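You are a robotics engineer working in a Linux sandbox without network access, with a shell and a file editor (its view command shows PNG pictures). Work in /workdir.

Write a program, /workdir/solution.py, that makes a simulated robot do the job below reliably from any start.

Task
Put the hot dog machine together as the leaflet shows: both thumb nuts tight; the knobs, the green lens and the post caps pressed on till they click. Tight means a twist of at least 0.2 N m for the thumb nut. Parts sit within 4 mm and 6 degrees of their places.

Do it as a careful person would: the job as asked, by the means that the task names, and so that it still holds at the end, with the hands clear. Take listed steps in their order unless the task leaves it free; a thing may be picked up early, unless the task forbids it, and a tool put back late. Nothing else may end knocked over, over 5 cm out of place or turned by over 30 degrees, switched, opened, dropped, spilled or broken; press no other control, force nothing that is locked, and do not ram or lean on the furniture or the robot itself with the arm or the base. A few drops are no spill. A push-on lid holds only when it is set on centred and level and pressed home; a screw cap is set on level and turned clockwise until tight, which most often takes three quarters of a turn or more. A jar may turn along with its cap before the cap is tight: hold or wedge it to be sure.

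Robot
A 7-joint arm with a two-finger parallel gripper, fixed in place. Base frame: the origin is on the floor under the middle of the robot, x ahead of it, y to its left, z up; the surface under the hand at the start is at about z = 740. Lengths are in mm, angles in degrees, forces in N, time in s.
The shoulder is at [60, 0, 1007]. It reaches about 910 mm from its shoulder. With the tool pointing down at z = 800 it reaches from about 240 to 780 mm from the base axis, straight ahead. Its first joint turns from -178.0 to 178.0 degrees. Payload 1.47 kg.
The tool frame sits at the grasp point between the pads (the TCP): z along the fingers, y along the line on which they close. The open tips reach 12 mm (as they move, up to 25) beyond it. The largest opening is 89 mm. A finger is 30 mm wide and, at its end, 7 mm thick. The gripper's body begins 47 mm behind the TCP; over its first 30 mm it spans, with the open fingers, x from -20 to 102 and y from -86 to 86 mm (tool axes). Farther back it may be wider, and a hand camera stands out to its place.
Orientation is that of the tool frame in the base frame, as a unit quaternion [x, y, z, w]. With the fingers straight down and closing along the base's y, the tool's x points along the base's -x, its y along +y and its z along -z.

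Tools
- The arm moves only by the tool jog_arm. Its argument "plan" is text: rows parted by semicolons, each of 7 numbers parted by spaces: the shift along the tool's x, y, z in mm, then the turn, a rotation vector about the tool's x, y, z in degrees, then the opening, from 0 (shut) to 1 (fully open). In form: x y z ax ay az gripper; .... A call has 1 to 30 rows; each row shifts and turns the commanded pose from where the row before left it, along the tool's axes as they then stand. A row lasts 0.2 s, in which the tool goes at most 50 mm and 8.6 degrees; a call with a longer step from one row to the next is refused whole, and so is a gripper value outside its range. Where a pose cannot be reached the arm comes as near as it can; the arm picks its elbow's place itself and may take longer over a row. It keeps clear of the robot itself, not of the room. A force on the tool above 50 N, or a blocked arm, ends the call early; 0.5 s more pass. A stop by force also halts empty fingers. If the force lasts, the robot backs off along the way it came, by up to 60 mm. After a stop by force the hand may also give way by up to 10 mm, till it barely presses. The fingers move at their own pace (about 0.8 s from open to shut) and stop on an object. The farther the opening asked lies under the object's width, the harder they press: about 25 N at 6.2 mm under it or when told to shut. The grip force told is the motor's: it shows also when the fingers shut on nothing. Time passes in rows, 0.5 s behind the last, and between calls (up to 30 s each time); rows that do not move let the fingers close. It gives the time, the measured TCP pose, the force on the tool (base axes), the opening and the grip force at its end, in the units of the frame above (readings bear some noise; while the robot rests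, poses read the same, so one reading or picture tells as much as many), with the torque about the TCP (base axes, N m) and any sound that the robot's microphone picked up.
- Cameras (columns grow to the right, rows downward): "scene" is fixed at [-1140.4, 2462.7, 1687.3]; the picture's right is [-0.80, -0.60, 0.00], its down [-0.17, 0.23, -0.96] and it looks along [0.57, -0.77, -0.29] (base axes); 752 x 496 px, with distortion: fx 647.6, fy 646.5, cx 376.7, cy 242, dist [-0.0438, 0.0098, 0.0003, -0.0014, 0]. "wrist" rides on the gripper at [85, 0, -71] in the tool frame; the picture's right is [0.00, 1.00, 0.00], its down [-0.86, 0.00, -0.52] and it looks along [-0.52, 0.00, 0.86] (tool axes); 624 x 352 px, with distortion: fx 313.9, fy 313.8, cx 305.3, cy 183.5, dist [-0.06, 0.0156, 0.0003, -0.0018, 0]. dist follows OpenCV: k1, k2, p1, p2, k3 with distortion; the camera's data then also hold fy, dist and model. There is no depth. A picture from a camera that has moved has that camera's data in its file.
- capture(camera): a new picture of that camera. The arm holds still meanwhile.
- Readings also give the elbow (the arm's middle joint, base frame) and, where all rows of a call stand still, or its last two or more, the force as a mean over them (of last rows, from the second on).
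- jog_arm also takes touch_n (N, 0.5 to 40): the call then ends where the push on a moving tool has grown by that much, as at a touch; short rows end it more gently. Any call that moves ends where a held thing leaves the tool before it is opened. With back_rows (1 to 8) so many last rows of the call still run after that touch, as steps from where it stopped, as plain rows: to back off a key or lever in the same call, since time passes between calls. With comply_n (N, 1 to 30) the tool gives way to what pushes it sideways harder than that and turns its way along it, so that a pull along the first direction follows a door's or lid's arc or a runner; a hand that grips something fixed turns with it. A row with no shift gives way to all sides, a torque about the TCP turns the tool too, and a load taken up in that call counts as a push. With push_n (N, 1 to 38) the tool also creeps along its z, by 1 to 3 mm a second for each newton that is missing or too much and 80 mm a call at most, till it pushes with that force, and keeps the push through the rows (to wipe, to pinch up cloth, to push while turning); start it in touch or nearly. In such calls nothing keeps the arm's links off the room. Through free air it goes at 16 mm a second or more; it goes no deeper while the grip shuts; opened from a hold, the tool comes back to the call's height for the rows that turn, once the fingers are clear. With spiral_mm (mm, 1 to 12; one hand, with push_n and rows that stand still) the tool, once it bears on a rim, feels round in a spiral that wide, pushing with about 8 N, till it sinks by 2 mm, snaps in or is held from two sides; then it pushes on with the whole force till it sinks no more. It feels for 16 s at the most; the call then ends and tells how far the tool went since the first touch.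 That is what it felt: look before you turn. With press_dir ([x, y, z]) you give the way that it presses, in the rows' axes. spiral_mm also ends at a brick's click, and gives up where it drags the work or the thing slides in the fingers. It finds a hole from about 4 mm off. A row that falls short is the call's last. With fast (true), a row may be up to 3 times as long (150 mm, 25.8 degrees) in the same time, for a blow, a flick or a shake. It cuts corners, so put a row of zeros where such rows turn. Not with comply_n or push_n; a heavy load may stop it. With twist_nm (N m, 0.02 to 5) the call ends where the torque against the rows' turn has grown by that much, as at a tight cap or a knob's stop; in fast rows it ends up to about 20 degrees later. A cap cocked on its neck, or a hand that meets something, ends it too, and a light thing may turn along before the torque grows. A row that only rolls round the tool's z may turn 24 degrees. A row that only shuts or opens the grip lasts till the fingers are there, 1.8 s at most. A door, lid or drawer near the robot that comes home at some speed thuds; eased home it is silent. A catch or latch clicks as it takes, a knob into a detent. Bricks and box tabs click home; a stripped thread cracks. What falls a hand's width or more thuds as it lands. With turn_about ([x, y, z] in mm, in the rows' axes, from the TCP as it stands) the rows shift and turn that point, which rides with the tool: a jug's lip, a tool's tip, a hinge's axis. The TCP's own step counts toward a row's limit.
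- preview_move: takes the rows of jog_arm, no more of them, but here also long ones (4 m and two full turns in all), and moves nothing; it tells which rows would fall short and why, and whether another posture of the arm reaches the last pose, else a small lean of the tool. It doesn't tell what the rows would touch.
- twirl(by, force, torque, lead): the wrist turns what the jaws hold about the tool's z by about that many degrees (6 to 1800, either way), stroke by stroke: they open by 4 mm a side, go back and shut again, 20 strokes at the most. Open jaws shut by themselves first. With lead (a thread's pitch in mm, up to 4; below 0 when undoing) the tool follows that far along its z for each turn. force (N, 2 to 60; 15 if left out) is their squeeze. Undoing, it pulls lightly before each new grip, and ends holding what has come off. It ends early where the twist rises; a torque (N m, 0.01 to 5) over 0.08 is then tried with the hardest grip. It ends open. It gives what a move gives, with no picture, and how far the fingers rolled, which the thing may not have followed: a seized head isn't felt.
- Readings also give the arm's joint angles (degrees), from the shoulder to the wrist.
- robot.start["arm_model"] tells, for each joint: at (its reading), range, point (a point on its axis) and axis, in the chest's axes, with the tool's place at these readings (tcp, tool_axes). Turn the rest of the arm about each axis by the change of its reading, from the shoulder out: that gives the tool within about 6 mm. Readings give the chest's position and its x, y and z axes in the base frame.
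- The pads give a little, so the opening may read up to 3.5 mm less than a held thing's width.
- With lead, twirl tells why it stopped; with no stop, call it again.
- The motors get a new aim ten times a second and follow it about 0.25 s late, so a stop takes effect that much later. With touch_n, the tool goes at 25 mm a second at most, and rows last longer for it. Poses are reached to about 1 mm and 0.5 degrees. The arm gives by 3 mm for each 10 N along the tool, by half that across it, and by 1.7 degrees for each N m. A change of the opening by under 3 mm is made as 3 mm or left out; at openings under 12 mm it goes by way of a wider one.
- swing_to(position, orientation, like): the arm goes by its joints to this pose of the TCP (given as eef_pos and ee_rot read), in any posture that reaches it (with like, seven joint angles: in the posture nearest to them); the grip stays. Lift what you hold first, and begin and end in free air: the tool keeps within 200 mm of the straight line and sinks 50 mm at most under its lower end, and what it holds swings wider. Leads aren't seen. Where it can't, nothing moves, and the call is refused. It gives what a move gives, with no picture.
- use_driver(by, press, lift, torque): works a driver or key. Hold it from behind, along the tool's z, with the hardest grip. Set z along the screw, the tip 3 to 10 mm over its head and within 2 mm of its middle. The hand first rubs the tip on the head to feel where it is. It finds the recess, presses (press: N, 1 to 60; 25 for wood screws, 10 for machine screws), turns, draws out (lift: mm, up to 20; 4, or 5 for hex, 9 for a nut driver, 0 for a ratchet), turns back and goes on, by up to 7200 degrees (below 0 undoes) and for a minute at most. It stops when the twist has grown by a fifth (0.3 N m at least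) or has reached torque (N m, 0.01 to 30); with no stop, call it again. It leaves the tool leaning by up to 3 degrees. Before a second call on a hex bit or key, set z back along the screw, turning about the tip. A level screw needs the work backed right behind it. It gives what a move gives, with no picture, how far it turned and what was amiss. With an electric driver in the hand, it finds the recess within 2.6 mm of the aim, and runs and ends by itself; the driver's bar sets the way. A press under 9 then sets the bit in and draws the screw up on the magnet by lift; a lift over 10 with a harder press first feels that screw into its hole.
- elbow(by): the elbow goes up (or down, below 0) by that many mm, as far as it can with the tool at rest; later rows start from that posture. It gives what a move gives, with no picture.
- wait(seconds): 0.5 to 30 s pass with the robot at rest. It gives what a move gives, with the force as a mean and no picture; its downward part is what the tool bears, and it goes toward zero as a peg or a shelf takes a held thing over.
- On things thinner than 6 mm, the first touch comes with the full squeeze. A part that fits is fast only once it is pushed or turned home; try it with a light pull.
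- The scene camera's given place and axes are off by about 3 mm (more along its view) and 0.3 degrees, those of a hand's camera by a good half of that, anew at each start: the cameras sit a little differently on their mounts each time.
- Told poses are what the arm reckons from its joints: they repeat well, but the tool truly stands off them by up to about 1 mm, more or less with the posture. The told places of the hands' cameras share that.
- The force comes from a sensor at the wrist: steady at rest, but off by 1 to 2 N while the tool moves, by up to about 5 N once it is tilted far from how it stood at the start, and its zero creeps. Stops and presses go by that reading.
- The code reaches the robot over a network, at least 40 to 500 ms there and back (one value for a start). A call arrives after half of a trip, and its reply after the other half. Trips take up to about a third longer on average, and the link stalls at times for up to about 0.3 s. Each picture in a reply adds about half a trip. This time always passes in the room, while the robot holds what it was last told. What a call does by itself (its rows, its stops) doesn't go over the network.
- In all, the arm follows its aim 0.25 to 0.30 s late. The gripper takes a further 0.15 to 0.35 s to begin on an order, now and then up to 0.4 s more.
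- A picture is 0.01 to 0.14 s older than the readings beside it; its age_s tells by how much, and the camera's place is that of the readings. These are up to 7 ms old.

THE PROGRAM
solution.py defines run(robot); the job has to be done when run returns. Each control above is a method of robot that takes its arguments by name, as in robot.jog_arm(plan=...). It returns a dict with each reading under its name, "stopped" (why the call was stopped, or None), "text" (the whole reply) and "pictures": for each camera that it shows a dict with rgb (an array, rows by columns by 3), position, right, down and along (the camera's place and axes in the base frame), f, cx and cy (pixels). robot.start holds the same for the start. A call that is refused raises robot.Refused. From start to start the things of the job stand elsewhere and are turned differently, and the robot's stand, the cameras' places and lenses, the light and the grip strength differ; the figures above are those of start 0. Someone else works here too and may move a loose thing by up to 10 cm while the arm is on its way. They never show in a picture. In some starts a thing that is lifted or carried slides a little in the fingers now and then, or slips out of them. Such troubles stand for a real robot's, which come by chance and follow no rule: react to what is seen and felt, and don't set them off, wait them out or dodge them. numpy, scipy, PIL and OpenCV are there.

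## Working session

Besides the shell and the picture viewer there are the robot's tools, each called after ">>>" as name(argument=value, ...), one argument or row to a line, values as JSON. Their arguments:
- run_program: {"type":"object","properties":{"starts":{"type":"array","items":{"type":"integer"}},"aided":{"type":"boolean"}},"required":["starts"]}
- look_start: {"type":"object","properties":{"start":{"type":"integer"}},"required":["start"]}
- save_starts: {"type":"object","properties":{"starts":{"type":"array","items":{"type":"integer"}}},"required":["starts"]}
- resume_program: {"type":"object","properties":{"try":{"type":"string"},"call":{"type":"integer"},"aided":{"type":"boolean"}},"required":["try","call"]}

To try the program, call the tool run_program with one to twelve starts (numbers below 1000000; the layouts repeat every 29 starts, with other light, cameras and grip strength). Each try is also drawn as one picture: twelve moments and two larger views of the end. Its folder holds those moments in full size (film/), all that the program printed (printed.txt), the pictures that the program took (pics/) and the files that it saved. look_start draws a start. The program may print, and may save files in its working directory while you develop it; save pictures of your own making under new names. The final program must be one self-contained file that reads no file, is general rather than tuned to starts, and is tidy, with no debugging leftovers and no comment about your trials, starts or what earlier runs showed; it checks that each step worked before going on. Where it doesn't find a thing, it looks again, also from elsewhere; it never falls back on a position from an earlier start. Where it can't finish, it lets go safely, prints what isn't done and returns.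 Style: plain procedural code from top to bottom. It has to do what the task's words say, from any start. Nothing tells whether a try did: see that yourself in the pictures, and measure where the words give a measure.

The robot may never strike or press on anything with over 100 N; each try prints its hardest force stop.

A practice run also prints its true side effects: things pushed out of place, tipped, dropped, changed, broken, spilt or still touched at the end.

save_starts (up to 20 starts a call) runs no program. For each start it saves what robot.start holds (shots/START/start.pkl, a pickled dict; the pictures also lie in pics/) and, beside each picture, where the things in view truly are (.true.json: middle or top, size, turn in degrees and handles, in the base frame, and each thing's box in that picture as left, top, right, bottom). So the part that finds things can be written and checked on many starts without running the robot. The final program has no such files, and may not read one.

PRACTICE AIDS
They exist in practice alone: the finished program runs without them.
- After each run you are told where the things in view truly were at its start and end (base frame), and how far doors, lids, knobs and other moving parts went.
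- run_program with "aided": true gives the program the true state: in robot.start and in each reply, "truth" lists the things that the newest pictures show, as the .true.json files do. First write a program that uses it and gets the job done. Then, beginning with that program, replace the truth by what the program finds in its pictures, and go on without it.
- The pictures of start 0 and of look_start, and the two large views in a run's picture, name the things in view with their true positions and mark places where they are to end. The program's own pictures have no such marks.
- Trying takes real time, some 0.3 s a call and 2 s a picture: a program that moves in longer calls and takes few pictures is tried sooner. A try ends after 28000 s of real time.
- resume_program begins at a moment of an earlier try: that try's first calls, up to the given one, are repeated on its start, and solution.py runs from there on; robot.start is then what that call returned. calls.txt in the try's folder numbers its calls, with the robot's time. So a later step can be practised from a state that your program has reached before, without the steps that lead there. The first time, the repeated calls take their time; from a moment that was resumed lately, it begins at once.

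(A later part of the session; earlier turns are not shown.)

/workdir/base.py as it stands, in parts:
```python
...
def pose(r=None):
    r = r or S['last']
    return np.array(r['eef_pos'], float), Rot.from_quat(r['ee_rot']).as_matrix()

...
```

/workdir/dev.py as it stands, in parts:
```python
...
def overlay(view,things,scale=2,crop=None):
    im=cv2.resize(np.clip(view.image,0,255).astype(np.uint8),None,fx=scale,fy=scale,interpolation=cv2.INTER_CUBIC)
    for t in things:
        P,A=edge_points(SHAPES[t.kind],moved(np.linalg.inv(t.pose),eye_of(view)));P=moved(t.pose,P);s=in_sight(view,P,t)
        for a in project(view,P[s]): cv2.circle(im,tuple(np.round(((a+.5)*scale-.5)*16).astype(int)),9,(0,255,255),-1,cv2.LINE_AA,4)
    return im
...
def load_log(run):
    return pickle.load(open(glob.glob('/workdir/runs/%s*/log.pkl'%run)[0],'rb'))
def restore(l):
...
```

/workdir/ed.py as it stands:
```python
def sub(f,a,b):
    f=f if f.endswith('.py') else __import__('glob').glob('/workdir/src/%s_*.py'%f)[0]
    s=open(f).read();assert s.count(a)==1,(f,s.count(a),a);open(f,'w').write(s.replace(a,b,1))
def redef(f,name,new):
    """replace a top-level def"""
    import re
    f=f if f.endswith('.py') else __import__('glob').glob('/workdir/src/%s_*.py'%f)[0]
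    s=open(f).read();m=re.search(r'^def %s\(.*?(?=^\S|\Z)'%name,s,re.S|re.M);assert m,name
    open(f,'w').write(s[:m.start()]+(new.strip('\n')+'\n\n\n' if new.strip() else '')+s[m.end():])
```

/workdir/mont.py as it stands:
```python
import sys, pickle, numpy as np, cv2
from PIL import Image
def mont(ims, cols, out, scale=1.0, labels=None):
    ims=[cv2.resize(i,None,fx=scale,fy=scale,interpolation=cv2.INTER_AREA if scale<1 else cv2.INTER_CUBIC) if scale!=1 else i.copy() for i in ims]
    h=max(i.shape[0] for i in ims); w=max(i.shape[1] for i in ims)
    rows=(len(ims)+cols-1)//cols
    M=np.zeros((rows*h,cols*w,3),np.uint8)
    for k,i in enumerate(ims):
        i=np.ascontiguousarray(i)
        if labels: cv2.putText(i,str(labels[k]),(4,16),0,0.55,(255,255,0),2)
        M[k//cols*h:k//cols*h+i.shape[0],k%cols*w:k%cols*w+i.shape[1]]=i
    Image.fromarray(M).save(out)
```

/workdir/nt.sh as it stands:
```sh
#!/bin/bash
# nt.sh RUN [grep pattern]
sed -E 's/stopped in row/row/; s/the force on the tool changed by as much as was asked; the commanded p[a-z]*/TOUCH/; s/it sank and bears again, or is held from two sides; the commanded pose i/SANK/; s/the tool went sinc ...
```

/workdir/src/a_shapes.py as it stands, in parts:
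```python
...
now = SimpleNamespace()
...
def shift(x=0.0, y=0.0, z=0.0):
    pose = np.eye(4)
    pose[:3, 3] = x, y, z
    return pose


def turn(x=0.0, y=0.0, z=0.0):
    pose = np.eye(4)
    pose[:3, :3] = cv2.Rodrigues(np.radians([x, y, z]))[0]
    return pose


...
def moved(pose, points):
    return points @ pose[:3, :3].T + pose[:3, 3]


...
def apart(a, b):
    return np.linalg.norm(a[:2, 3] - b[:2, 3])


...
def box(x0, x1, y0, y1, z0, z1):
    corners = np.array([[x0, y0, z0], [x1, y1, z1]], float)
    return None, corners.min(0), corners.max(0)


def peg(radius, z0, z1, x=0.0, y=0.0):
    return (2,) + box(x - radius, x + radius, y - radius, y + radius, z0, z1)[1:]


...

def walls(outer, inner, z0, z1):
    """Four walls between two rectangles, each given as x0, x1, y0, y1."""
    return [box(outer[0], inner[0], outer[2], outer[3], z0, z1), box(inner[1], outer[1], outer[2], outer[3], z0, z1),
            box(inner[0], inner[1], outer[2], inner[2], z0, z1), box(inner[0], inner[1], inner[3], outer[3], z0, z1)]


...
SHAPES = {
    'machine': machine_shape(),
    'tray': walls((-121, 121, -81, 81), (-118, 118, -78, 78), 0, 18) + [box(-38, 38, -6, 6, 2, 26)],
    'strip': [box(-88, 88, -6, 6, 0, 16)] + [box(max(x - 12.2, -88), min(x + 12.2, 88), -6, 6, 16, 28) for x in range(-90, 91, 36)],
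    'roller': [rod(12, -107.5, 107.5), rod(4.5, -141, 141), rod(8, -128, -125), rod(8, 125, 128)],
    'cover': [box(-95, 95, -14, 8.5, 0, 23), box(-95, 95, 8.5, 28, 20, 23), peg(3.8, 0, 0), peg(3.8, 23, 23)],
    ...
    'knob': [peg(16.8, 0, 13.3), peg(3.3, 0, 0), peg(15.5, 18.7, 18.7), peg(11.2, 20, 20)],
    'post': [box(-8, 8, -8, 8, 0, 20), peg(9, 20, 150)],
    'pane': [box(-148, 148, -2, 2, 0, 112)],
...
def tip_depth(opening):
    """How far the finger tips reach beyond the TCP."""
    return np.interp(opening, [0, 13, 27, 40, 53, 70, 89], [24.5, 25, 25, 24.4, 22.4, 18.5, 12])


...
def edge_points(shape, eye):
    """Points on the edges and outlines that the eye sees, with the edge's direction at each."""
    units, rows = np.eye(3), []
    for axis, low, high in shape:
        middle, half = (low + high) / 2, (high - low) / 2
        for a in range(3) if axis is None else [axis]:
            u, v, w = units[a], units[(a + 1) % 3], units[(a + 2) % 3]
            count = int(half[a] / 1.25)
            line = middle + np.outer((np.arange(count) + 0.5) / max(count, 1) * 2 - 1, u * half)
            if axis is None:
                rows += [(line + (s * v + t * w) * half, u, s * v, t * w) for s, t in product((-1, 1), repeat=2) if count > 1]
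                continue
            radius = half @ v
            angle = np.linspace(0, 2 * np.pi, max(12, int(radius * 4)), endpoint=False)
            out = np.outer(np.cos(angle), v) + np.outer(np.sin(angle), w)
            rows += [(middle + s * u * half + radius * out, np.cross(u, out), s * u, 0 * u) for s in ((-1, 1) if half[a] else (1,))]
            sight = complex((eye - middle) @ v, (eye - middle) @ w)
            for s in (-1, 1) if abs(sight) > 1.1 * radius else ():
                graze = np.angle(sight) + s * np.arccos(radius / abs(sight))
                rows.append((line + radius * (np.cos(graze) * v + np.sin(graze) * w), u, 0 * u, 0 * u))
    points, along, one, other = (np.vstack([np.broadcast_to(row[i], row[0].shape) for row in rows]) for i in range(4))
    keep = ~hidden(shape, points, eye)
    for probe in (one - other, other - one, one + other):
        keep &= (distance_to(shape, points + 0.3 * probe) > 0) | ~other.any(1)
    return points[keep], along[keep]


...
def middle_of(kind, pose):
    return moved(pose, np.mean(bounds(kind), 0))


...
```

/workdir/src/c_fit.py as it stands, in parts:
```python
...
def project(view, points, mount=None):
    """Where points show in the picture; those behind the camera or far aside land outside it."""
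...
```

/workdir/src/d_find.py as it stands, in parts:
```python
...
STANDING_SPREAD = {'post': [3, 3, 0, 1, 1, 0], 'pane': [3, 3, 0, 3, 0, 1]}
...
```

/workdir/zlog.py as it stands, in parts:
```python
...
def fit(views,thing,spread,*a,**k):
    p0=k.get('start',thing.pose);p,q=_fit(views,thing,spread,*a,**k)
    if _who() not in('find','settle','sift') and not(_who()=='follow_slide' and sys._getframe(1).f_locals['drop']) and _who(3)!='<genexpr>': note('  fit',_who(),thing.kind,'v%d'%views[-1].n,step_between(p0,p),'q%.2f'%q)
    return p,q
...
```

View /workdir/tmp/a.png

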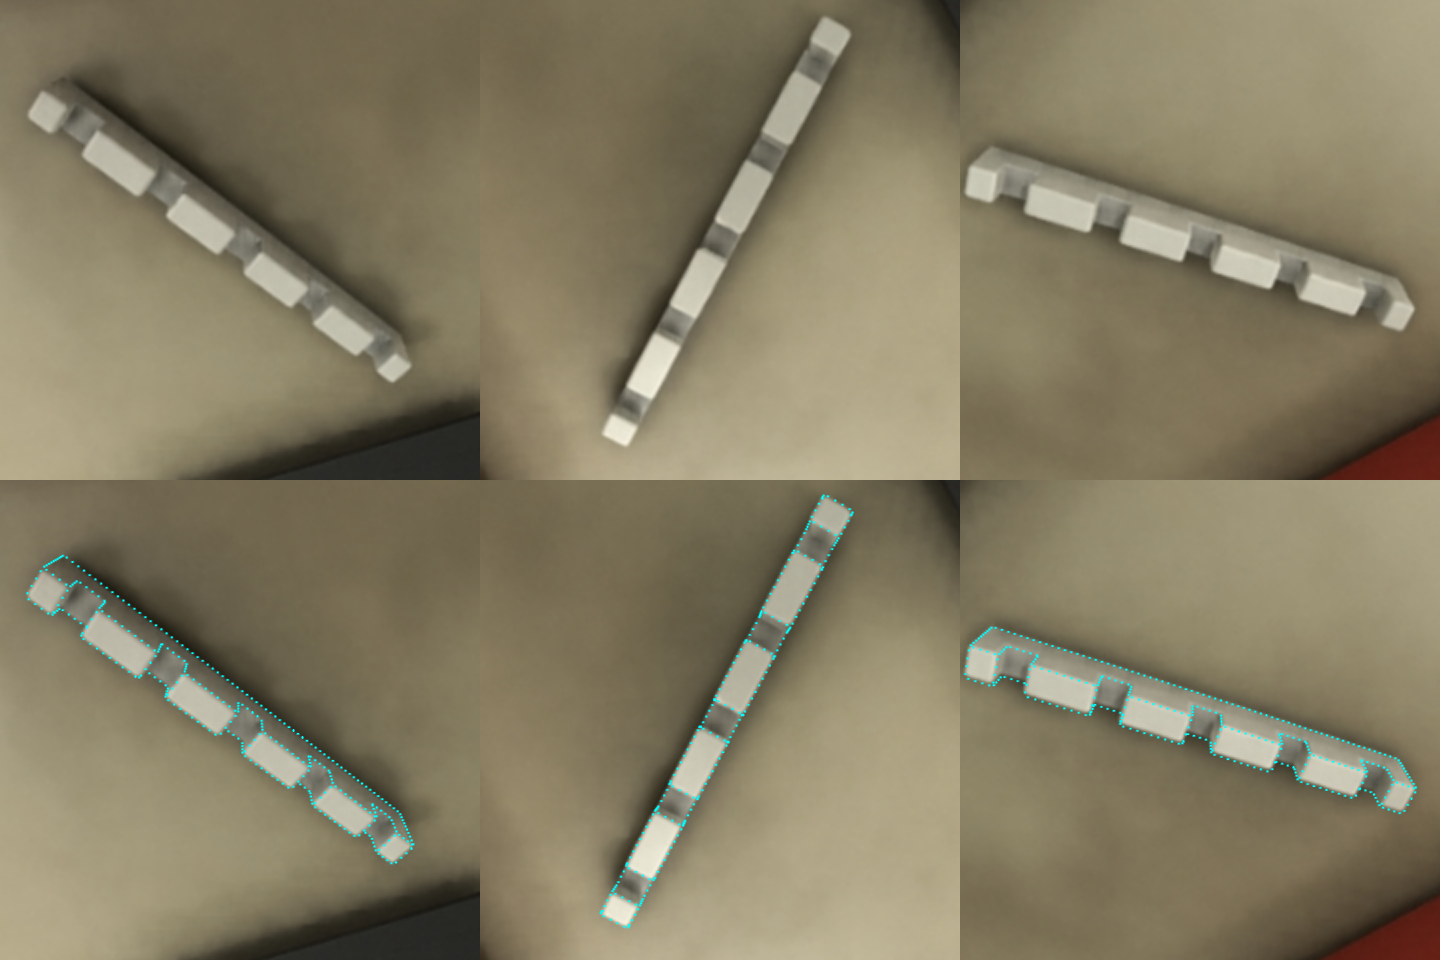

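```bash
cd /workdir && ./nt.sh 022_start3 . 170 | awk '/== cover/{f=1} f' | grep -v 'REFUSED' | head -48; echo; ./nt.sh 022_start5 . 170 | awk '/== lens/{f=1} f' | grep -v 'REFUSED' | head -14;  ./nt.sh 022_start5 'MISHAP the cover' ; ./nt.sh 022_start24 'cover' | head -12
```

```text
215 451 == cover at [ 375. -414. 740.] cost 13.0 open 58 roll 49 159 lean 0 0 fit_part
220 463 fit refit cover v37 [-0.5 -2.4 0. 0. 0. -0.1] q0.99
224 468 fit refit cover v38 [-0.3 0.2 0. 0. 0. -0.1] q0.98
226 472 held 42.0
229 481 fit follow_slide cover v39 [ 0.4 0. -0.1 -0. -0.9 0. ] q0.70
231 487 feel_down True [ 0.2 -0.5 4.2 -0.1 0.1 -0.2]
236 496 feel_down True excess -0.4
237 496 == cover at [ 374. -491. 740.] cost 11.6 open 58 roll 55 21 lean 0 0 fit_part
242 510 fit refit cover v40 [-1.1 -2.3 0. 0. 0. -0. ] q1.00
246 515 fit refit cover v41 [-0.8 0.2 0. 0. 0. -0.1] q0.07
246 515 !! MISHAP the cover is not where it was tool [ 373. -487. 775.] open 58.0
266 554 examine cover [ 456. -466. 749.] v45 True [ 456. -465. 748.] yaw -177 tilt 11 False q0.58
266 554 truth [([455.0, -465.0, 749.0], -87.0, 44)]
266 554 == cover at [ 455. -456. 738.] cost 14.8 open 58 roll -125 -27 lean 11 0 do_step
268 561 fit refit cover v48 [-0.5 1.6 0.3 -0. -0.2 1.1] q0.39
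272 566 fit refit cover v49 [ 0.9 -0.1 -0. -0. -0.2 1.1] q0.24
272 566 !! MISHAP the cover is not where it was tool [ 457. -471. 772.] open 58.0
295 628 examine cover [ 455. -465. 752.] v53 True [ 456. -465. 749.] yaw -177 tilt 10 False q0.56
295 628 truth [([455.0, -465.0, 749.0], -87.0, 44)]
295 628 == cover at [ 455. -456. 739.] cost 14.2 open 58 roll -125 -49 lean 10 0 do_step
297 632 fit refit cover v56 [-1. 1.4 0.2 -0. -0.2 0.9] q0.39
301 637 fit refit cover v57 [-0.6 -0.4 -0.1 -0. -0.2 0.9] q0.26
301 637 !! MISHAP the cover is not where it was tool [ 457. -471. 772.] open 58.0
323 697 examine cover [ 455. -465. 752.] v61 True [ 455. -465. 748.] yaw -177 tilt 9 False q0.58
323 697 truth [([455.0, -465.0, 749.0], -87.0, 44)]
323 697 == cover at [ 455. -457. 738.] cost 15.7 open 58 roll -125 -19 lean 9 0 do_step
325 700 fit refit cover v64 [-2.2 1.2 0.2 -0. -0.1 0.4] q0.48
329 705 fit refit cover v65 [-0.6 -0.1 -0. -0. -0.2 1.4] q0.30
329 705 !! MISHAP the cover is not where it was tool [ 458. -470. 771.] open 58.0
352 766 examine cover [ 455. -465. 752.] v69 True [ 455. -466. 748.] yaw -177 tilt 8 False q0.56
352 766 truth [([455.0, -465.0, 749.0], -87.0, 44)]
352 766 == cover at [ 455. -457. 738.] cost 15.0 open 58 roll -125 67 lean 8 0 do_step
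354 770 fit refit cover v72 [-1. 0.4 0. -0. -0. 0.3] q0.55
358 776 fit refit cover v73 [-0.6 -1.1 -0.1 0. 0. -0.4] q0.49
360 780 !! MISHAP the fingers missed the cover tool [ 458. -471. 778.] open 57.5
382 837 examine cover [ 457. -462. 749.] v77 False q0.44
382 837 truth [([456.0, -461.0, 749.0], -87.0, 44)]
392 862 examine cover [ 456. -461. 752.] v80 True [ 457. -462. 749.] yaw -177 tilt 10 False q0.53
392 862 truth [([456.0, -461.0, 749.0], -87.0, 44)]
392 862 == cover at [ 456. -453. 739.] cost 16.1 open 58 roll 55 -22 lean 10 0 do_step
395 870 fit refit cover v83 [ 1.6 2.2 0.4 0. 0. -0.1] q0.50
399 876 fit refit cover v84 [ 1.1 0. 0. -0. -0.1 0.7] q0.26
399 876 !! MISHAP the cover is not where it was tool [ 456. -469. 772.] open 57.5
418 928 examine cover [ 456. -462. 752.] v88 False q0.37
418 928 truth [([456.0, -461.0, 749.0], -87.0, 44)]
428 950 examine cover [ 456. -462. 752.] v91 True [ 456. -462. 748.] yaw -177 tilt 8 False q0.56
428 950 truth [([456.0, -461.0, 749.0], -87.0, 44)]
428 950 == cover at [ 456. -453. 738.] cost 13.2 open 58 roll -125 -19 lean 8 0 do_step

380 1071 == lens at [ 473. -305. 740.] cost 22.6 open 32 roll -9 6 lean 0 0 fit_part
384 1081 fit refit lens v60 [-0.7 -0. 0. 0. 0. -0. ] q0.60
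388 1086 fit refit lens v61 [-0.6 0.1 0. 0. 0. 0. ] q0.00
388 1086 !! MISHAP the lens is not where it was tool [ 472. -305. 766.] open 32.4
408 1127 examine lens [ 473. -306. 746.] v65 True [ 473. -306. 746.] yaw 3 tilt 0 True q0.78
408 1127 truth [([472.0, -306.0, 747.0], -164.0, 0)]
408 1127 == lens at [ 473. -306. 740.] cost 24.7 open 32 roll -5 6 lean 0 0 fit_part
412 1137 fit refit lens v68 [-0.5 0.5 0. 0. 0. -0. ] q0.48
416 1142 fit refit lens v69 [-0.4 0.1 0. 0. 0. 0. ] q0.00
416 1142 !! MISHAP the lens is not where it was tool [ 472. -305. 766.] open 31.9
435 1182 examine lens [ 473. -306. 746.] v73 True [ 473. -306. 746.] yaw -2 tilt 0 True q0.81
435 1182 truth [([472.0, -306.0, 747.0], -164.0, 0)]
435 1182 == lens at [ 473. -306. 740.] cost 25.6 open 32 roll -11 21 lean 0 0 fit_part
439 1192 fit refit lens v76 [-0.3 0.4 0. 0. 0. -0. ] q0.55
247 524 !! MISHAP the cover is not where it was tool [ 4. -692. 866.] open 88.8
 28 33 find cover 2/2 [([331, -219, 740], 0), ([274, -381, 740], -119)]
251 546 == cover at [ 331. -219. 740.] cost 12.5 open 58 roll 38 131 lean 0 0 fit_part
256 557 fit refit cover v48 [-0.7 0.2 0. 0. 0. -0. ] q0.99
260 562 fit refit cover v49 [-0.5 -0.3 0. 0. 0. 0. ] q1.00
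265 576 fit follow_slide cover v50 [-1. 0. -1. 0. 0.3 0. ] q0.72
273 591 == cover at [ 274. -381. 740.] cost 11.6 open 58 roll -59 -14 lean 0 0 fit_part
278 605 fit refit cover v51 [-0. -0.5 0. 0. 0. -0.8] q0.14
278 605 !! MISHAP the cover is not where it was tool [ 281. -385. 866.] open 89.0
296 644 examine cover [ 272. -380. 752.] v55 True [ 272. -380. 752.] yaw 67 tilt 0 True q0.78
296 644 == cover at [ 278. -382. 740.] cost 13.9 open 58 roll 128 -14 lean 0 0 fit_part
299 654 fit refit cover v58 [ 0.1 -0.1 0. 0. 0. -0.1] q0.66
303 659 fit refit cover v59 [-0.6 0.1 0. 0. 0. 0.1] q0.90
```

```bash
cd /workdir && python3 - <<'E'
from dev import *
ims=[];lab=[]
for r,idx in (('022_start3',(40,41,45,48)),('022_start5',(60,61))):
    L=load_log(r)
    for i in idx:
        v=restore(L[i]);ims.append(overlay(v,[t for t in now.things if t.kind in('lens','holder','pane','machine')] if r[-1]=='5' else [],1.15));lab.append('%s %d'%(r,i))
        if i in(40,41): print([t for t in v.truth if 'cover' in t['name']])
mont(ims,2,'/workdir/tmp/a.png',1,lab)
E
```

```text
[{'name': 'bearing cover', 'centre': [430.0, 146.0, 836.0], 'size': [42.0, 190.0, 23.0], 'yaw': 90.0, 'tilt': 0, 'foot_top_z': [825.0, 848.0]}, {'name': 'bearing cover', 'centre': [373.0, -486.0, 751.0], 'size': [42.0, 190.0, 23.0], 'yaw': -92.0, 'tilt': 0, 'foot_top_z': [740.0, 763.0]}]
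[{'name': 'bearing cover', 'centre': [430.0, 146.0, 836.0], 'size': [42.0, 190.0, 23.0], 'yaw': 90.0, 'tilt': 0, 'foot_top_z': [825.0, 848.0]}, {'name': 'bearing cover', 'centre': [455.0, -465.0, 749.0], 'size': [42.0, 190.0, 23.0], 'yaw': -87.0, 'tilt': 44, 'foot_top_z': [727.0, 772.0]}]
```

View /workdir/tmp/a.png

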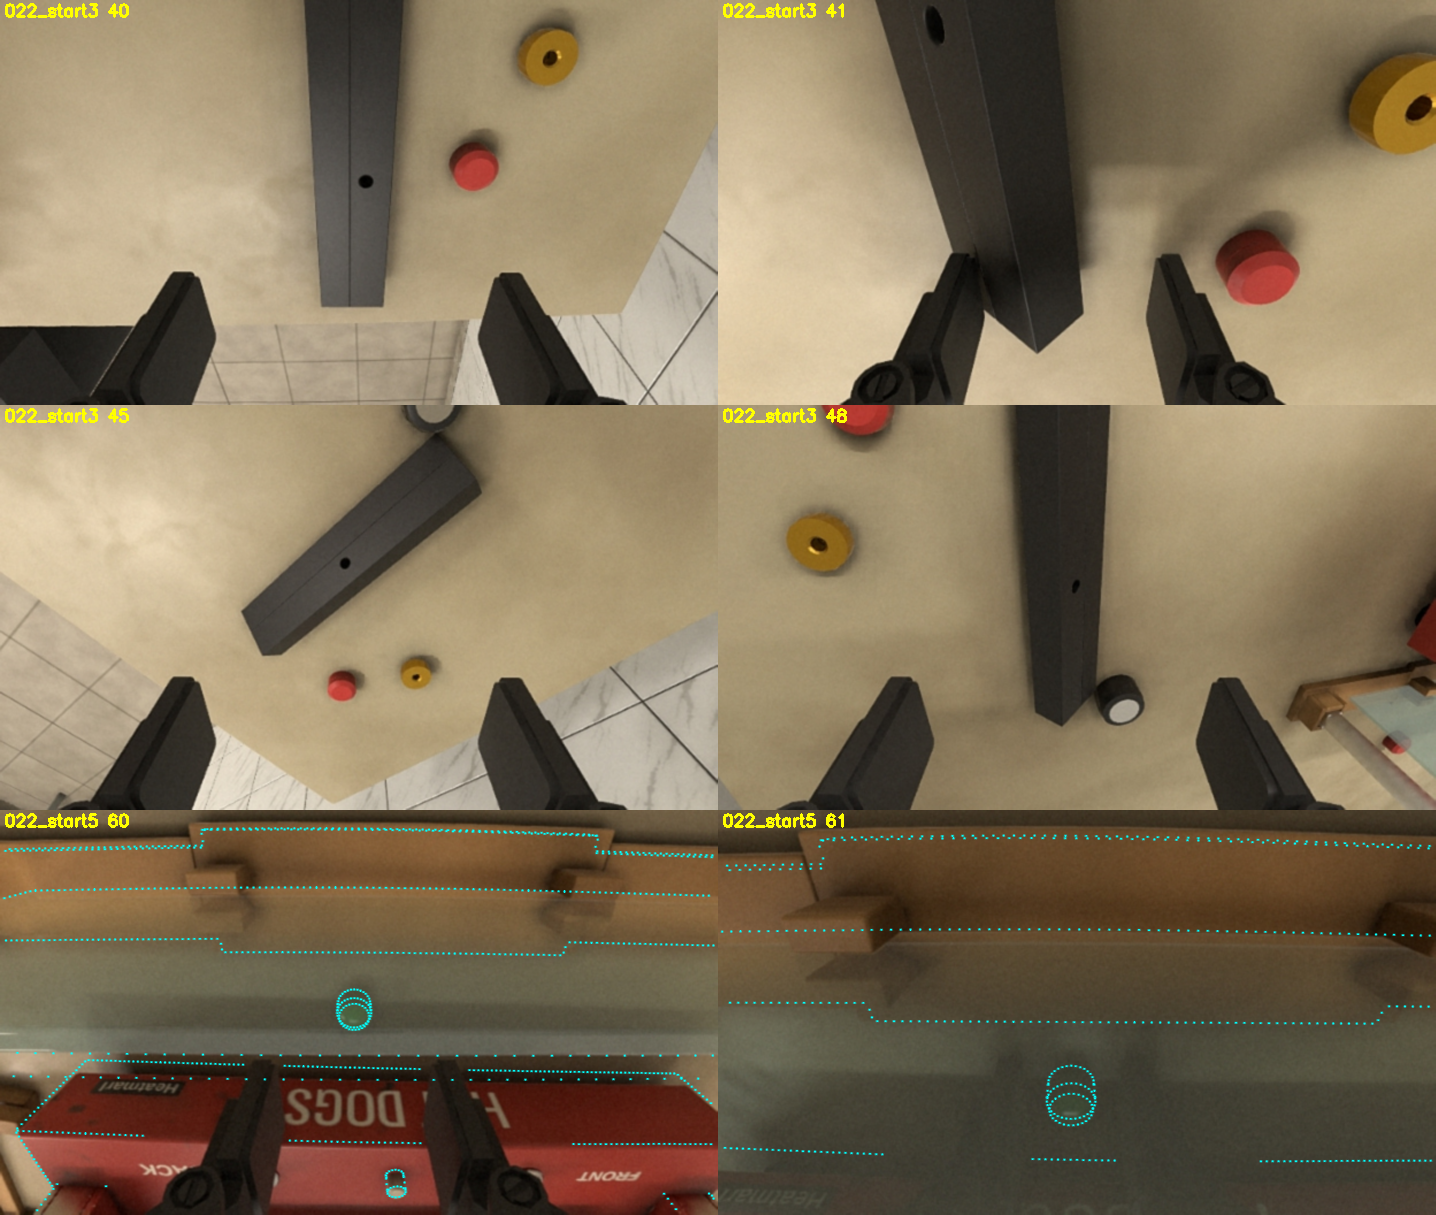

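```bash
cd /workdir && python3 - <<'E'
from dev import *
L=load_log('022_start24');ims=[];lab=[]
for i,l in enumerate(L):
    if l['tag'].endswith(('post','pane')) and len(ims)<8:
        v=restore(l);T=[t for t in now.things if t.kind=='post'];t=now.held or min(T,key=lambda t:apart(t.pose,v.tool))
        if t.kind!='post': continue
        c=project(v,moved(t.pose,np.array([[0,0,135]])))[0].round().astype(int);h=60;sc=3
        im=np.pad(overlay(v,[],sc),((h*sc,)*2,(h*sc,)*2,(0,0)));ims.append(im[c[1]*sc:(c[1]+2*h)*sc,c[0]*sc:(c[0]+2*h)*sc]);lab.append('%d %s'%(i,l['tag'][:24]))
mont(ims,4,'/workdir/tmp/a.png',1,lab)
E
./nt.sh 022_start24 . 150 | awk '/== nut/{f=1} f' | grep -v 'REFUSED\|refit' | head -90
```

```text
316 686 == nut at [ 511. -126. 740.] cost 10.1 open 41 roll 1 -5 lean 0 0 fit_part
326 702 held 25.6
329 711 fit follow_slide nut v63 [-0.9 -0. -0.3 0. 1.2 -0. ] q0.94
331 715 feel_down True [-0.2 -0.1 4.9 0. -0.1 -0.2]
337 721 . twirl {'by': 720} {'fingers rolled': 720.0, 'strokes': 6} F [0.1, -0.6, -0.2] M [0.06, 0.02, 0.01] open 38.7
341 777 . twirl {'by': 720} {'fingers rolled': 720.0, 'strokes': 6} F [0.2, -0.3, 0.1] M [0.02, 0.04, 0.01] open 38.4
345 834 . twirl {'by': 720} {'fingers rolled': 720.0, 'strokes': 6} F [0.1, -0.6, 0.0] M [0.07, 0.02, 0.01] open 38.4
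349 889 . twirl {'by': 240} the twist at the wrist rose to the torque asked for {'fingers rolled': 20.0, 'strokes': 2} F [0.1, -0.6, 0.2] M [0.07, 0.0
355 912 feel_down True excess -1.5
356 914 == nut at [ 400. -351. 740.] cost 10.3 open 41 roll 1 2 lean 0 0 fit_part
368 936 held 25.9
371 943 fit follow_slide nut v66 [-1.2 -0. -0.6 0. 1.7 0. ] q0.92
371 943 slide [-1.2 -0. -0.6 0. 1.7 0. ]
373 946 feel_down True [-0.1 0.5 11.8 -0.2 -0.1 -0.2]
374 946 . {'push_n': 10, 'spiral_mm': 3} row 8: SANK {'went': [-1.5, -1.1, -7.5]} F [0.3, -0.6, 0.1] M [0.08, 0.0, 0.01] open 25.6
374 948 push_down None [-1.4 -0.9 3.9 -0.1 -0.3 -0.2]
375 948 fit follow_slide nut v67 [ 0.5 0. 1.7 0. 1.2 -0. ] q0.81
375 948 slide [ 0.5 0. 1.7 0. 1.2 -0. ]
381 955 . twirl {'by': 720} {'fingers rolled': 720.0, 'strokes': 6} F [-0.2, -0.8, 0.0] M [0.11, -0.02, 0.02] open 38.7
385 1010 . twirl {'by': 720} {'fingers rolled': 720.0, 'strokes': 5} F [0.0, -0.9, 0.1] M [0.13, 0.01, 0.01] open 38.4
389 1069 . twirl {'by': 720} {'fingers rolled': 720.0, 'strokes': 4} F [-0.1, -0.8, 0.2] M [0.09, 0.0, 0.01] open 38.4
393 1124 . twirl {'by': 240} {'fingers rolled': 240.0, 'strokes': 5} F [-0.4, -0.6, -0.2] M [0.07, -0.05, 0.02] open 38.1
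397 1168 . twirl {'by': 240} the twist at the wrist rose to the torque asked for {'fingers rolled': 1.0, 'strokes': 2} F [-0.2, -0.6, -0.1] M [0.06, -
403 1190 feel_down True excess -1.2
404 1191 == lens at [517. 591. 740.] cost 28.6 open 32 roll -8 -7 lean 8 8 fit_part
416 1213 held 15.7
419 1222 fit follow_slide lens v70 [-0.7 -0. -0.8 -0. 1.3 -0. ] q0.61
421 1225 feel_down True [ 0.1 0.2 7.9 -0. -0. -0.1]
422 1225 . {'push_n': 10, 'spiral_mm': 3} row 8: SANK {'went': [-0.1, -1.3, -4.5]} F [-1.4, -0.7, 1.5] M [0.15, 0.01, 0.04] open 16.0
422 1232 push_down None [-0.1 -0.7 2.5 0.3 -0.4 -0.4]
423 1232 fit follow_slide lens v71 [-0.6 -0. 0.2 0. 2.7 -0. ] q0.38
423 1232 slide [-0.6 -0. 0.2 0. 2.7 -0. ]
428 1240 feel_down True excess 3.0
429 1240 . {'push_n': 30} {'heard': 'snap'} F [-6.7, -6.8, 29.0] M [-0.3, 0.46, 0.04] open 0.0
429 1242 push_down None excess 1.1
430 1243 == knob at [ 400. -407. 740.] cost 12.7 open 50 roll 5 3 lean 0 0 fit_part
442 1264 held 33.9
445 1277 fit follow_slide knob v74 [ 0.2 -0. 0.2 0. 0.2 -0. ] q0.64
447 1280 feel_down True [-0.2 0.3 10.7 -0.2 -0.1 0. ]
448 1280 . {'push_n': 10, 'spiral_mm': 3} row 8: SANK {'went': [-0.7, -1.0, -9.3]} F [0.0, -0.6, 1.7] M [0.06, 0.04, 0.01] open 33.9
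448 1283 push_down None [-1.3 0.1 1.3 -0.2 -0.5 0.1]
449 1283 fit follow_slide knob v75 [ 0.5 -0. 0.5 0. 0.8 0. ] q0.60
454 1290 feel_down True excess 0.9
455 1290 . {'push_n': 30} {'heard': 'snap'} F [-8.4, -11.0, 29.2] M [-0.34, 0.33, 0.0] open 0.0
455 1292 push_down None excess -0.4
456 1294 == knob at [ 573. -238. 740.] cost 12.7 open 50 roll -5 3 lean 0 0 fit_part
468 1314 held 32.6
472 1326 fit follow_slide knob v78 [ 0.3 0. 0.5 0. 0.2 -0. ] q0.67
474 1328 feel_down True [ 0.5 0. 11.5 -0.3 0.3 -0. ]
475 1328 . {'push_n': 10, 'spiral_mm': 3} row 8: SANK {'went': [-1.6, -1.7, -10.0]} F [-0.2, -0.4, 0.7] M [0.09, -0.03, 0.02] open 32.6
475 1331 push_down None [-1.5 -0.5 1.4 -0.2 -0.1 -0. ]
476 1331 fit follow_slide knob v79 [0.4 0. 0.6 0. 0.1 0. ] q0.59
481 1339 feel_down True excess 0.7
482 1339 . {'push_n': 30} {'heard': 'snap'} F [-14.1, -6.5, 32.0] M [-0.11, 0.44, 0.0] open 0.0
482 1341 push_down None excess -0.3
483 1342 == post at [563. 36. 748.] cost 10.0 open 34 roll 82 -151 lean 0 0 fit_part
494 1360 held 17.6
497 1371 fit follow_slide post v82 [-0.2 -0. -0.1 -0. -0. -0. ] q0.87
497 1371 slide [-0.2 -0. -0.1 -0. -0. -0. ]
499 1376 feel_down True [ 0.3 -0.2 -0.3 0. -0.1 0.2]
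504 1384 feel_down True excess -0.3
505 1385 == post at [591. 409. 748.] cost 9.5 open 34 roll -132 70 lean 0 0 fit_part
515 1401 held 17.6
518 1411 fit follow_slide post v85 [ 0.4 0. -0.8 0. -0.4 0. ] q0.61
518 1411 slide [-2.1 -0. -7.8 0. 0.9 -0. ]
520 1414 feel_down True [-0.1 -0.2 12.1 -0.2 0. -0.2]
521 1414 . {'push_n': 10, 'spiral_mm': 3} row 8: SANK {'went': [3.2, -2.1, -19.9]} F [-0.9, -0.9, 0.4] M [0.05, 0.08, 0.0] open 17.6
521 1422 push_down None [-2. 0.1 -7.6 1.4 0.1 -0.4]
522 1422 fit follow_slide post v86 [ 2.3 0. -0.6 0. -1.1 -0. ] q0.72
522 1422 slide [ 2.3 0. -0.6 0. -1.1 -0. ]
527 1430 feel_down True excess -0.2
532 1439 fit post_top post v87 [ 0. -0.2 0. 0.1 0.1 0. ] q0.94
535 1445 fit post_top post v88 [-0. 0.2 0. 0. 0.2 0. ] q0.95
535 1445 == pane at [578. 222. 748.] cost 4.8 open 20 roll 63 43 lean 2 0 fit_part
545 1463 held 3.8
548 1472 feel_down True [ 1.1 4.3 124. 0.1 0. -0.1]
564 1492 feel_down True [ 0.8 0.3 -0.1 0.1 0. -0.1]
569 1499 feel_down True excess -0.6
574 1507 fit post_top post v91 [-0.1 -0.1 0. 0.2 0.1 -0. ] q0.69
574 1507 == cap at [ 574. -374. 740.] cost 13.4 open 41 roll 6 -16 lean 0 0 fit_part
586 1530 held 25.0
590 1542 fit follow_slide cap v94 [-0.7 -0. -0.1 0. 1. -0. ] q0.74
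592 1546 feel_down True [-0.4 0.4 1.9 0.3 -0.2 0.1]
597 1553 feel_down True excess 1.2
598 1553 . {'push_n': 30} {'heard': 'snap'} F [-2.1, -2.9, 30.4] M [-0.09, 0.16, 0.01] open 0.0
598 1556 push_down None excess -0.1
603 1566 fit post_top post v95 [ 0. -0. 0. 0. -0.3 0. ] q0.70
603 1566 == cap at [579. -64. 740.] cost 13.5 open 41 roll 7 -5 lean 0 0 fit_part
611 1579 held 25.0
614 1586 fit follow_slide cap v98 [-1.3 -0. -1.1 0. 0.7 0. ] q0.83
```

View /workdir/tmp/a.png

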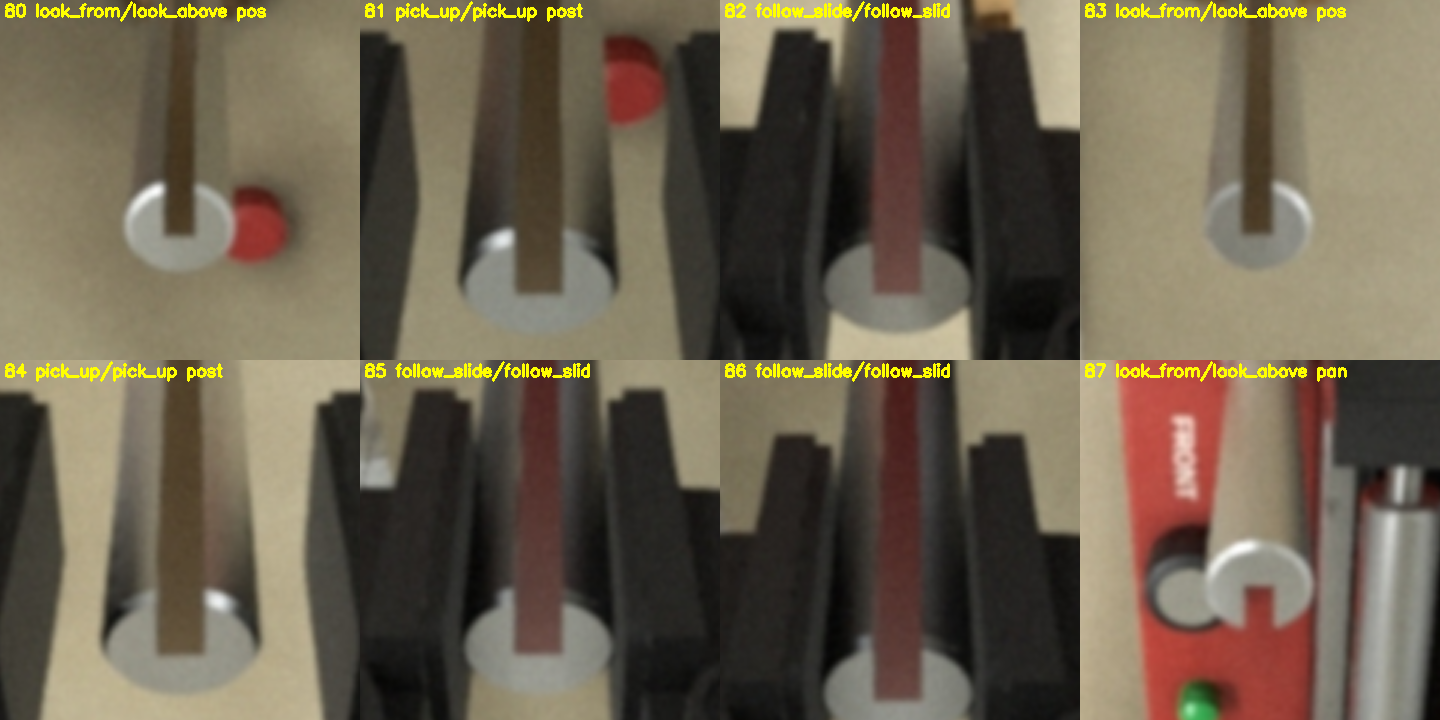

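```bash
cd /workdir && python3 - <<'E'
from ed import *
sub('a','''def walls(outer''','''def line(start, end):
    """An edge that is only drawn on a surface: a cylinder with no thickness."""
    return int(np.abs(np.subtract(end, start)).argmax()), np.minimum(start, end) + 0.0, np.maximum(start, end) + 0.0


def walls(outer''')
sub('a',"for s in ((-1, 1) if half[a] else (1,))]","for s in ((-1, 1) if half[a] else (1,)) if radius]")
sub('a',"            line = middle + np.outer","            row = middle + np.outer")
sub('a',"rows += [(line + (s * v","rows += [(row + (s * v")
sub('a',"rows.append((line + radius","rows.append((row + radius")
sub('a',"np.broadcast_to(row[i], row[0].shape) for row in rows","np.broadcast_to(edge[i], edge[0].shape) for edge in rows")
sub('a',"    'post': [box(-8, 8, -8, 8, 0, 20), peg(9, 20, 150)],","    'post': [box(-8, 8, -8, 8, 0, 20), peg(9, 20, 150), line((-1.5, -2.6, 150), (-1.5, 2.6, 150))]\n            + [line((8.6, y, 150), end) for y in (-2.6, 2.6) for end in ((-1.5, y, 150), (8.6, y, 26))],")
E
cat > q2.py <<'E'
from dev import *
Ls=[load_log(r) for r in ('022_start24','022_start1','022_start16')]
def shape(d,w): return [box(-8, 8, -8, 8, 0, 20), peg(9, 20, 150), line((d, -w, 150), (d, w, 150))]+[line((8.6, y, 150), end) for y in (-w, w) for end in ((d, y, 150), (8.6, y, 26))]
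for d,w in ((-2.5,2.6),(-1.5,2.6),(-.5,2.6),(-1.5,2.3),(-1.5,2.9)):
    SHAPES['post']=shape(d,w);Q=[]
    for L in Ls:
      for l in L:
        if l['tag'].endswith('post') and not l['tag'].startswith('follow'):
            v=restore(l);t=min([t for t in now.things if t.kind=='post'],key=lambda t:apart(t.pose,v.tool));Q.append(fit([v],t,STANDING_SPREAD['post'],near=moved(t.pose,np.array([0,0,150])))[1])
    print(d,w,np.mean(Q).round(3))
SHAPES['post']=shape(-1.5,2.6)
for L in Ls:
  for i,l in enumerate(L):
    if l['tag'].startswith('follow') and l['tag'].endswith('post'):
        v=restore(l);pads=v.tool@shift(z=tip_depth(18)-8);T=[t for t in v.truth if 'guard post'==t['name'] and np.linalg.norm(t['centre']-middle_of('post',now.held.pose))<25]
        print(i,'truth',[(t['centre']-middle_of('post',now.held.pose)).round(1) for t in T],end=' ')
        for drop in (0,4,8):
            p,q=fit([v],now.held,[2,0,2,0,3,0],(5,3,2,1.5),start=shift(z=-drop)@v.tool@now.grasp,pivot=pads);print((middle_of('post',p)-middle_of('post',now.held.pose)).round(1),'%.2f'%q,end=' ')
        print()
    if 'look_above' in l['tag'] and l['tag'].endswith(('pane','cap')):
        v=restore(l);t=min([t for t in now.things if t.kind=='post'],key=lambda t:apart(t.pose,v.tool))
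        if apart(t.pose,v.tool)<30: print(i,'spins',[round(fit([v],t,[.3,.3,0,2,2,0],start=t.pose@turn(z=a),near=moved(t.pose,np.array([0,0,150])))[1],2) for a in (0,90,180,270)])
E
python3 q2.py
```

```text
-2.5 2.6 0.927
-1.5 2.6 0.934
-0.5 2.6 0.919
-1.5 2.3 0.83
-1.5 2.9 0.831
82 truth [array([ 0.3, -0.2,  0.3])] [0.  0.2 0. ] 0.89 [ 0.1  0.7 -4.9] 0.84 [-0.1 -0.7 -8.6] 0.74 
85 truth [array([-0.2,  0.1, -0.5])] [-0.  -0.  -0.5] 0.64 [-0.  -0.4 -5.2] 0.66 [-0.1 -0.9 -8. ] 0.70 
86 truth [array([0.5, 0. , 7.6])] [ 0.1  1.  -0.6] 0.84 [ 0.2  2.2 -3.9] 0.70 [ 0.4  3.2 -6.8] 0.52 
87 spins [np.float64(0.92), np.float64(0.84), np.float64(0.57), np.float64(0.86)]
88 spins [np.float64(0.98), np.float64(0.89), np.float64(0.9), np.float64(0.88)]
91 spins [np.float64(0.63), np.float64(0.44), np.float64(0.56), np.float64(0.68)]
95 spins [np.float64(0.59), np.float64(0.68), np.float64(0.75), np.float64(0.56)]
65 truth [array([-0.2,  0.6,  0.5])] [-0.5  0.5 -0.6] 0.75 [-0.6  0.6 -5.2] 0.76 [-1.   1.1 -7.6] 0.74 
68 truth [array([-0.5,  0.5, -0.5])] [ 0.8 -0.8 -1.3] 0.71 [ 1.2 -1.2 -6. ] 0.70 [ 1.2 -1.3 -8.7] 0.69 
69 truth [array([-0.4,  1.3,  1.5])] [ 0.2 -0.2  0.6] 0.80 [-0.4  0.4 -3.8] 0.73 [-0.7  0.7 -7.2] 0.77 
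70 spins [np.float64(0.91), np.float64(0.59), np.float64(0.49), np.float64(0.88)]
71 spins [np.float64(0.98), np.float64(0.89), np.float64(0.9), np.float64(0.89)]
74 spins [np.float64(0.87), np.float64(0.64), np.float64(0.88), np.float64(0.82)]
78 spins [np.float64(0.8), np.float64(0.84), np.float64(0.65), np.float64(0.55)]
65 truth [array([-0.2,  0.6,  0.5])] [-0.5  0.5 -0.6] 0.75 [-0.6  0.6 -5.2] 0.76 [-1.   1.1 -7.6] 0.74 
68 truth [array([-0.5,  0.5, -0.5])] [ 0.8 -0.8 -1.3] 0.71 [ 1.2 -1.2 -6. ] 0.70 [ 1.2 -1.3 -8.7] 0.69 
69 truth [array([-0.4,  1.3,  1.5])] [ 0.2 -0.2  0.6] 0.80 [-0.4  0.4 -3.8] 0.73 [-0.7  0.7 -7.2] 0.77 
70 spins [np.float64(0.91), np.float64(0.59), np.float64(0.49), np.float64(0.88)]
71 spins [np.float64(0.98), np.float64(0.89), np.float64(0.9), np.float64(0.89)]
74 spins [np.float64(0.87), np.float64(0.64), np.float64(0.88), np.float64(0.82)]
78 spins [np.float64(0.8), np.float64(0.84), np.float64(0.65), np.float64(0.55)]
```

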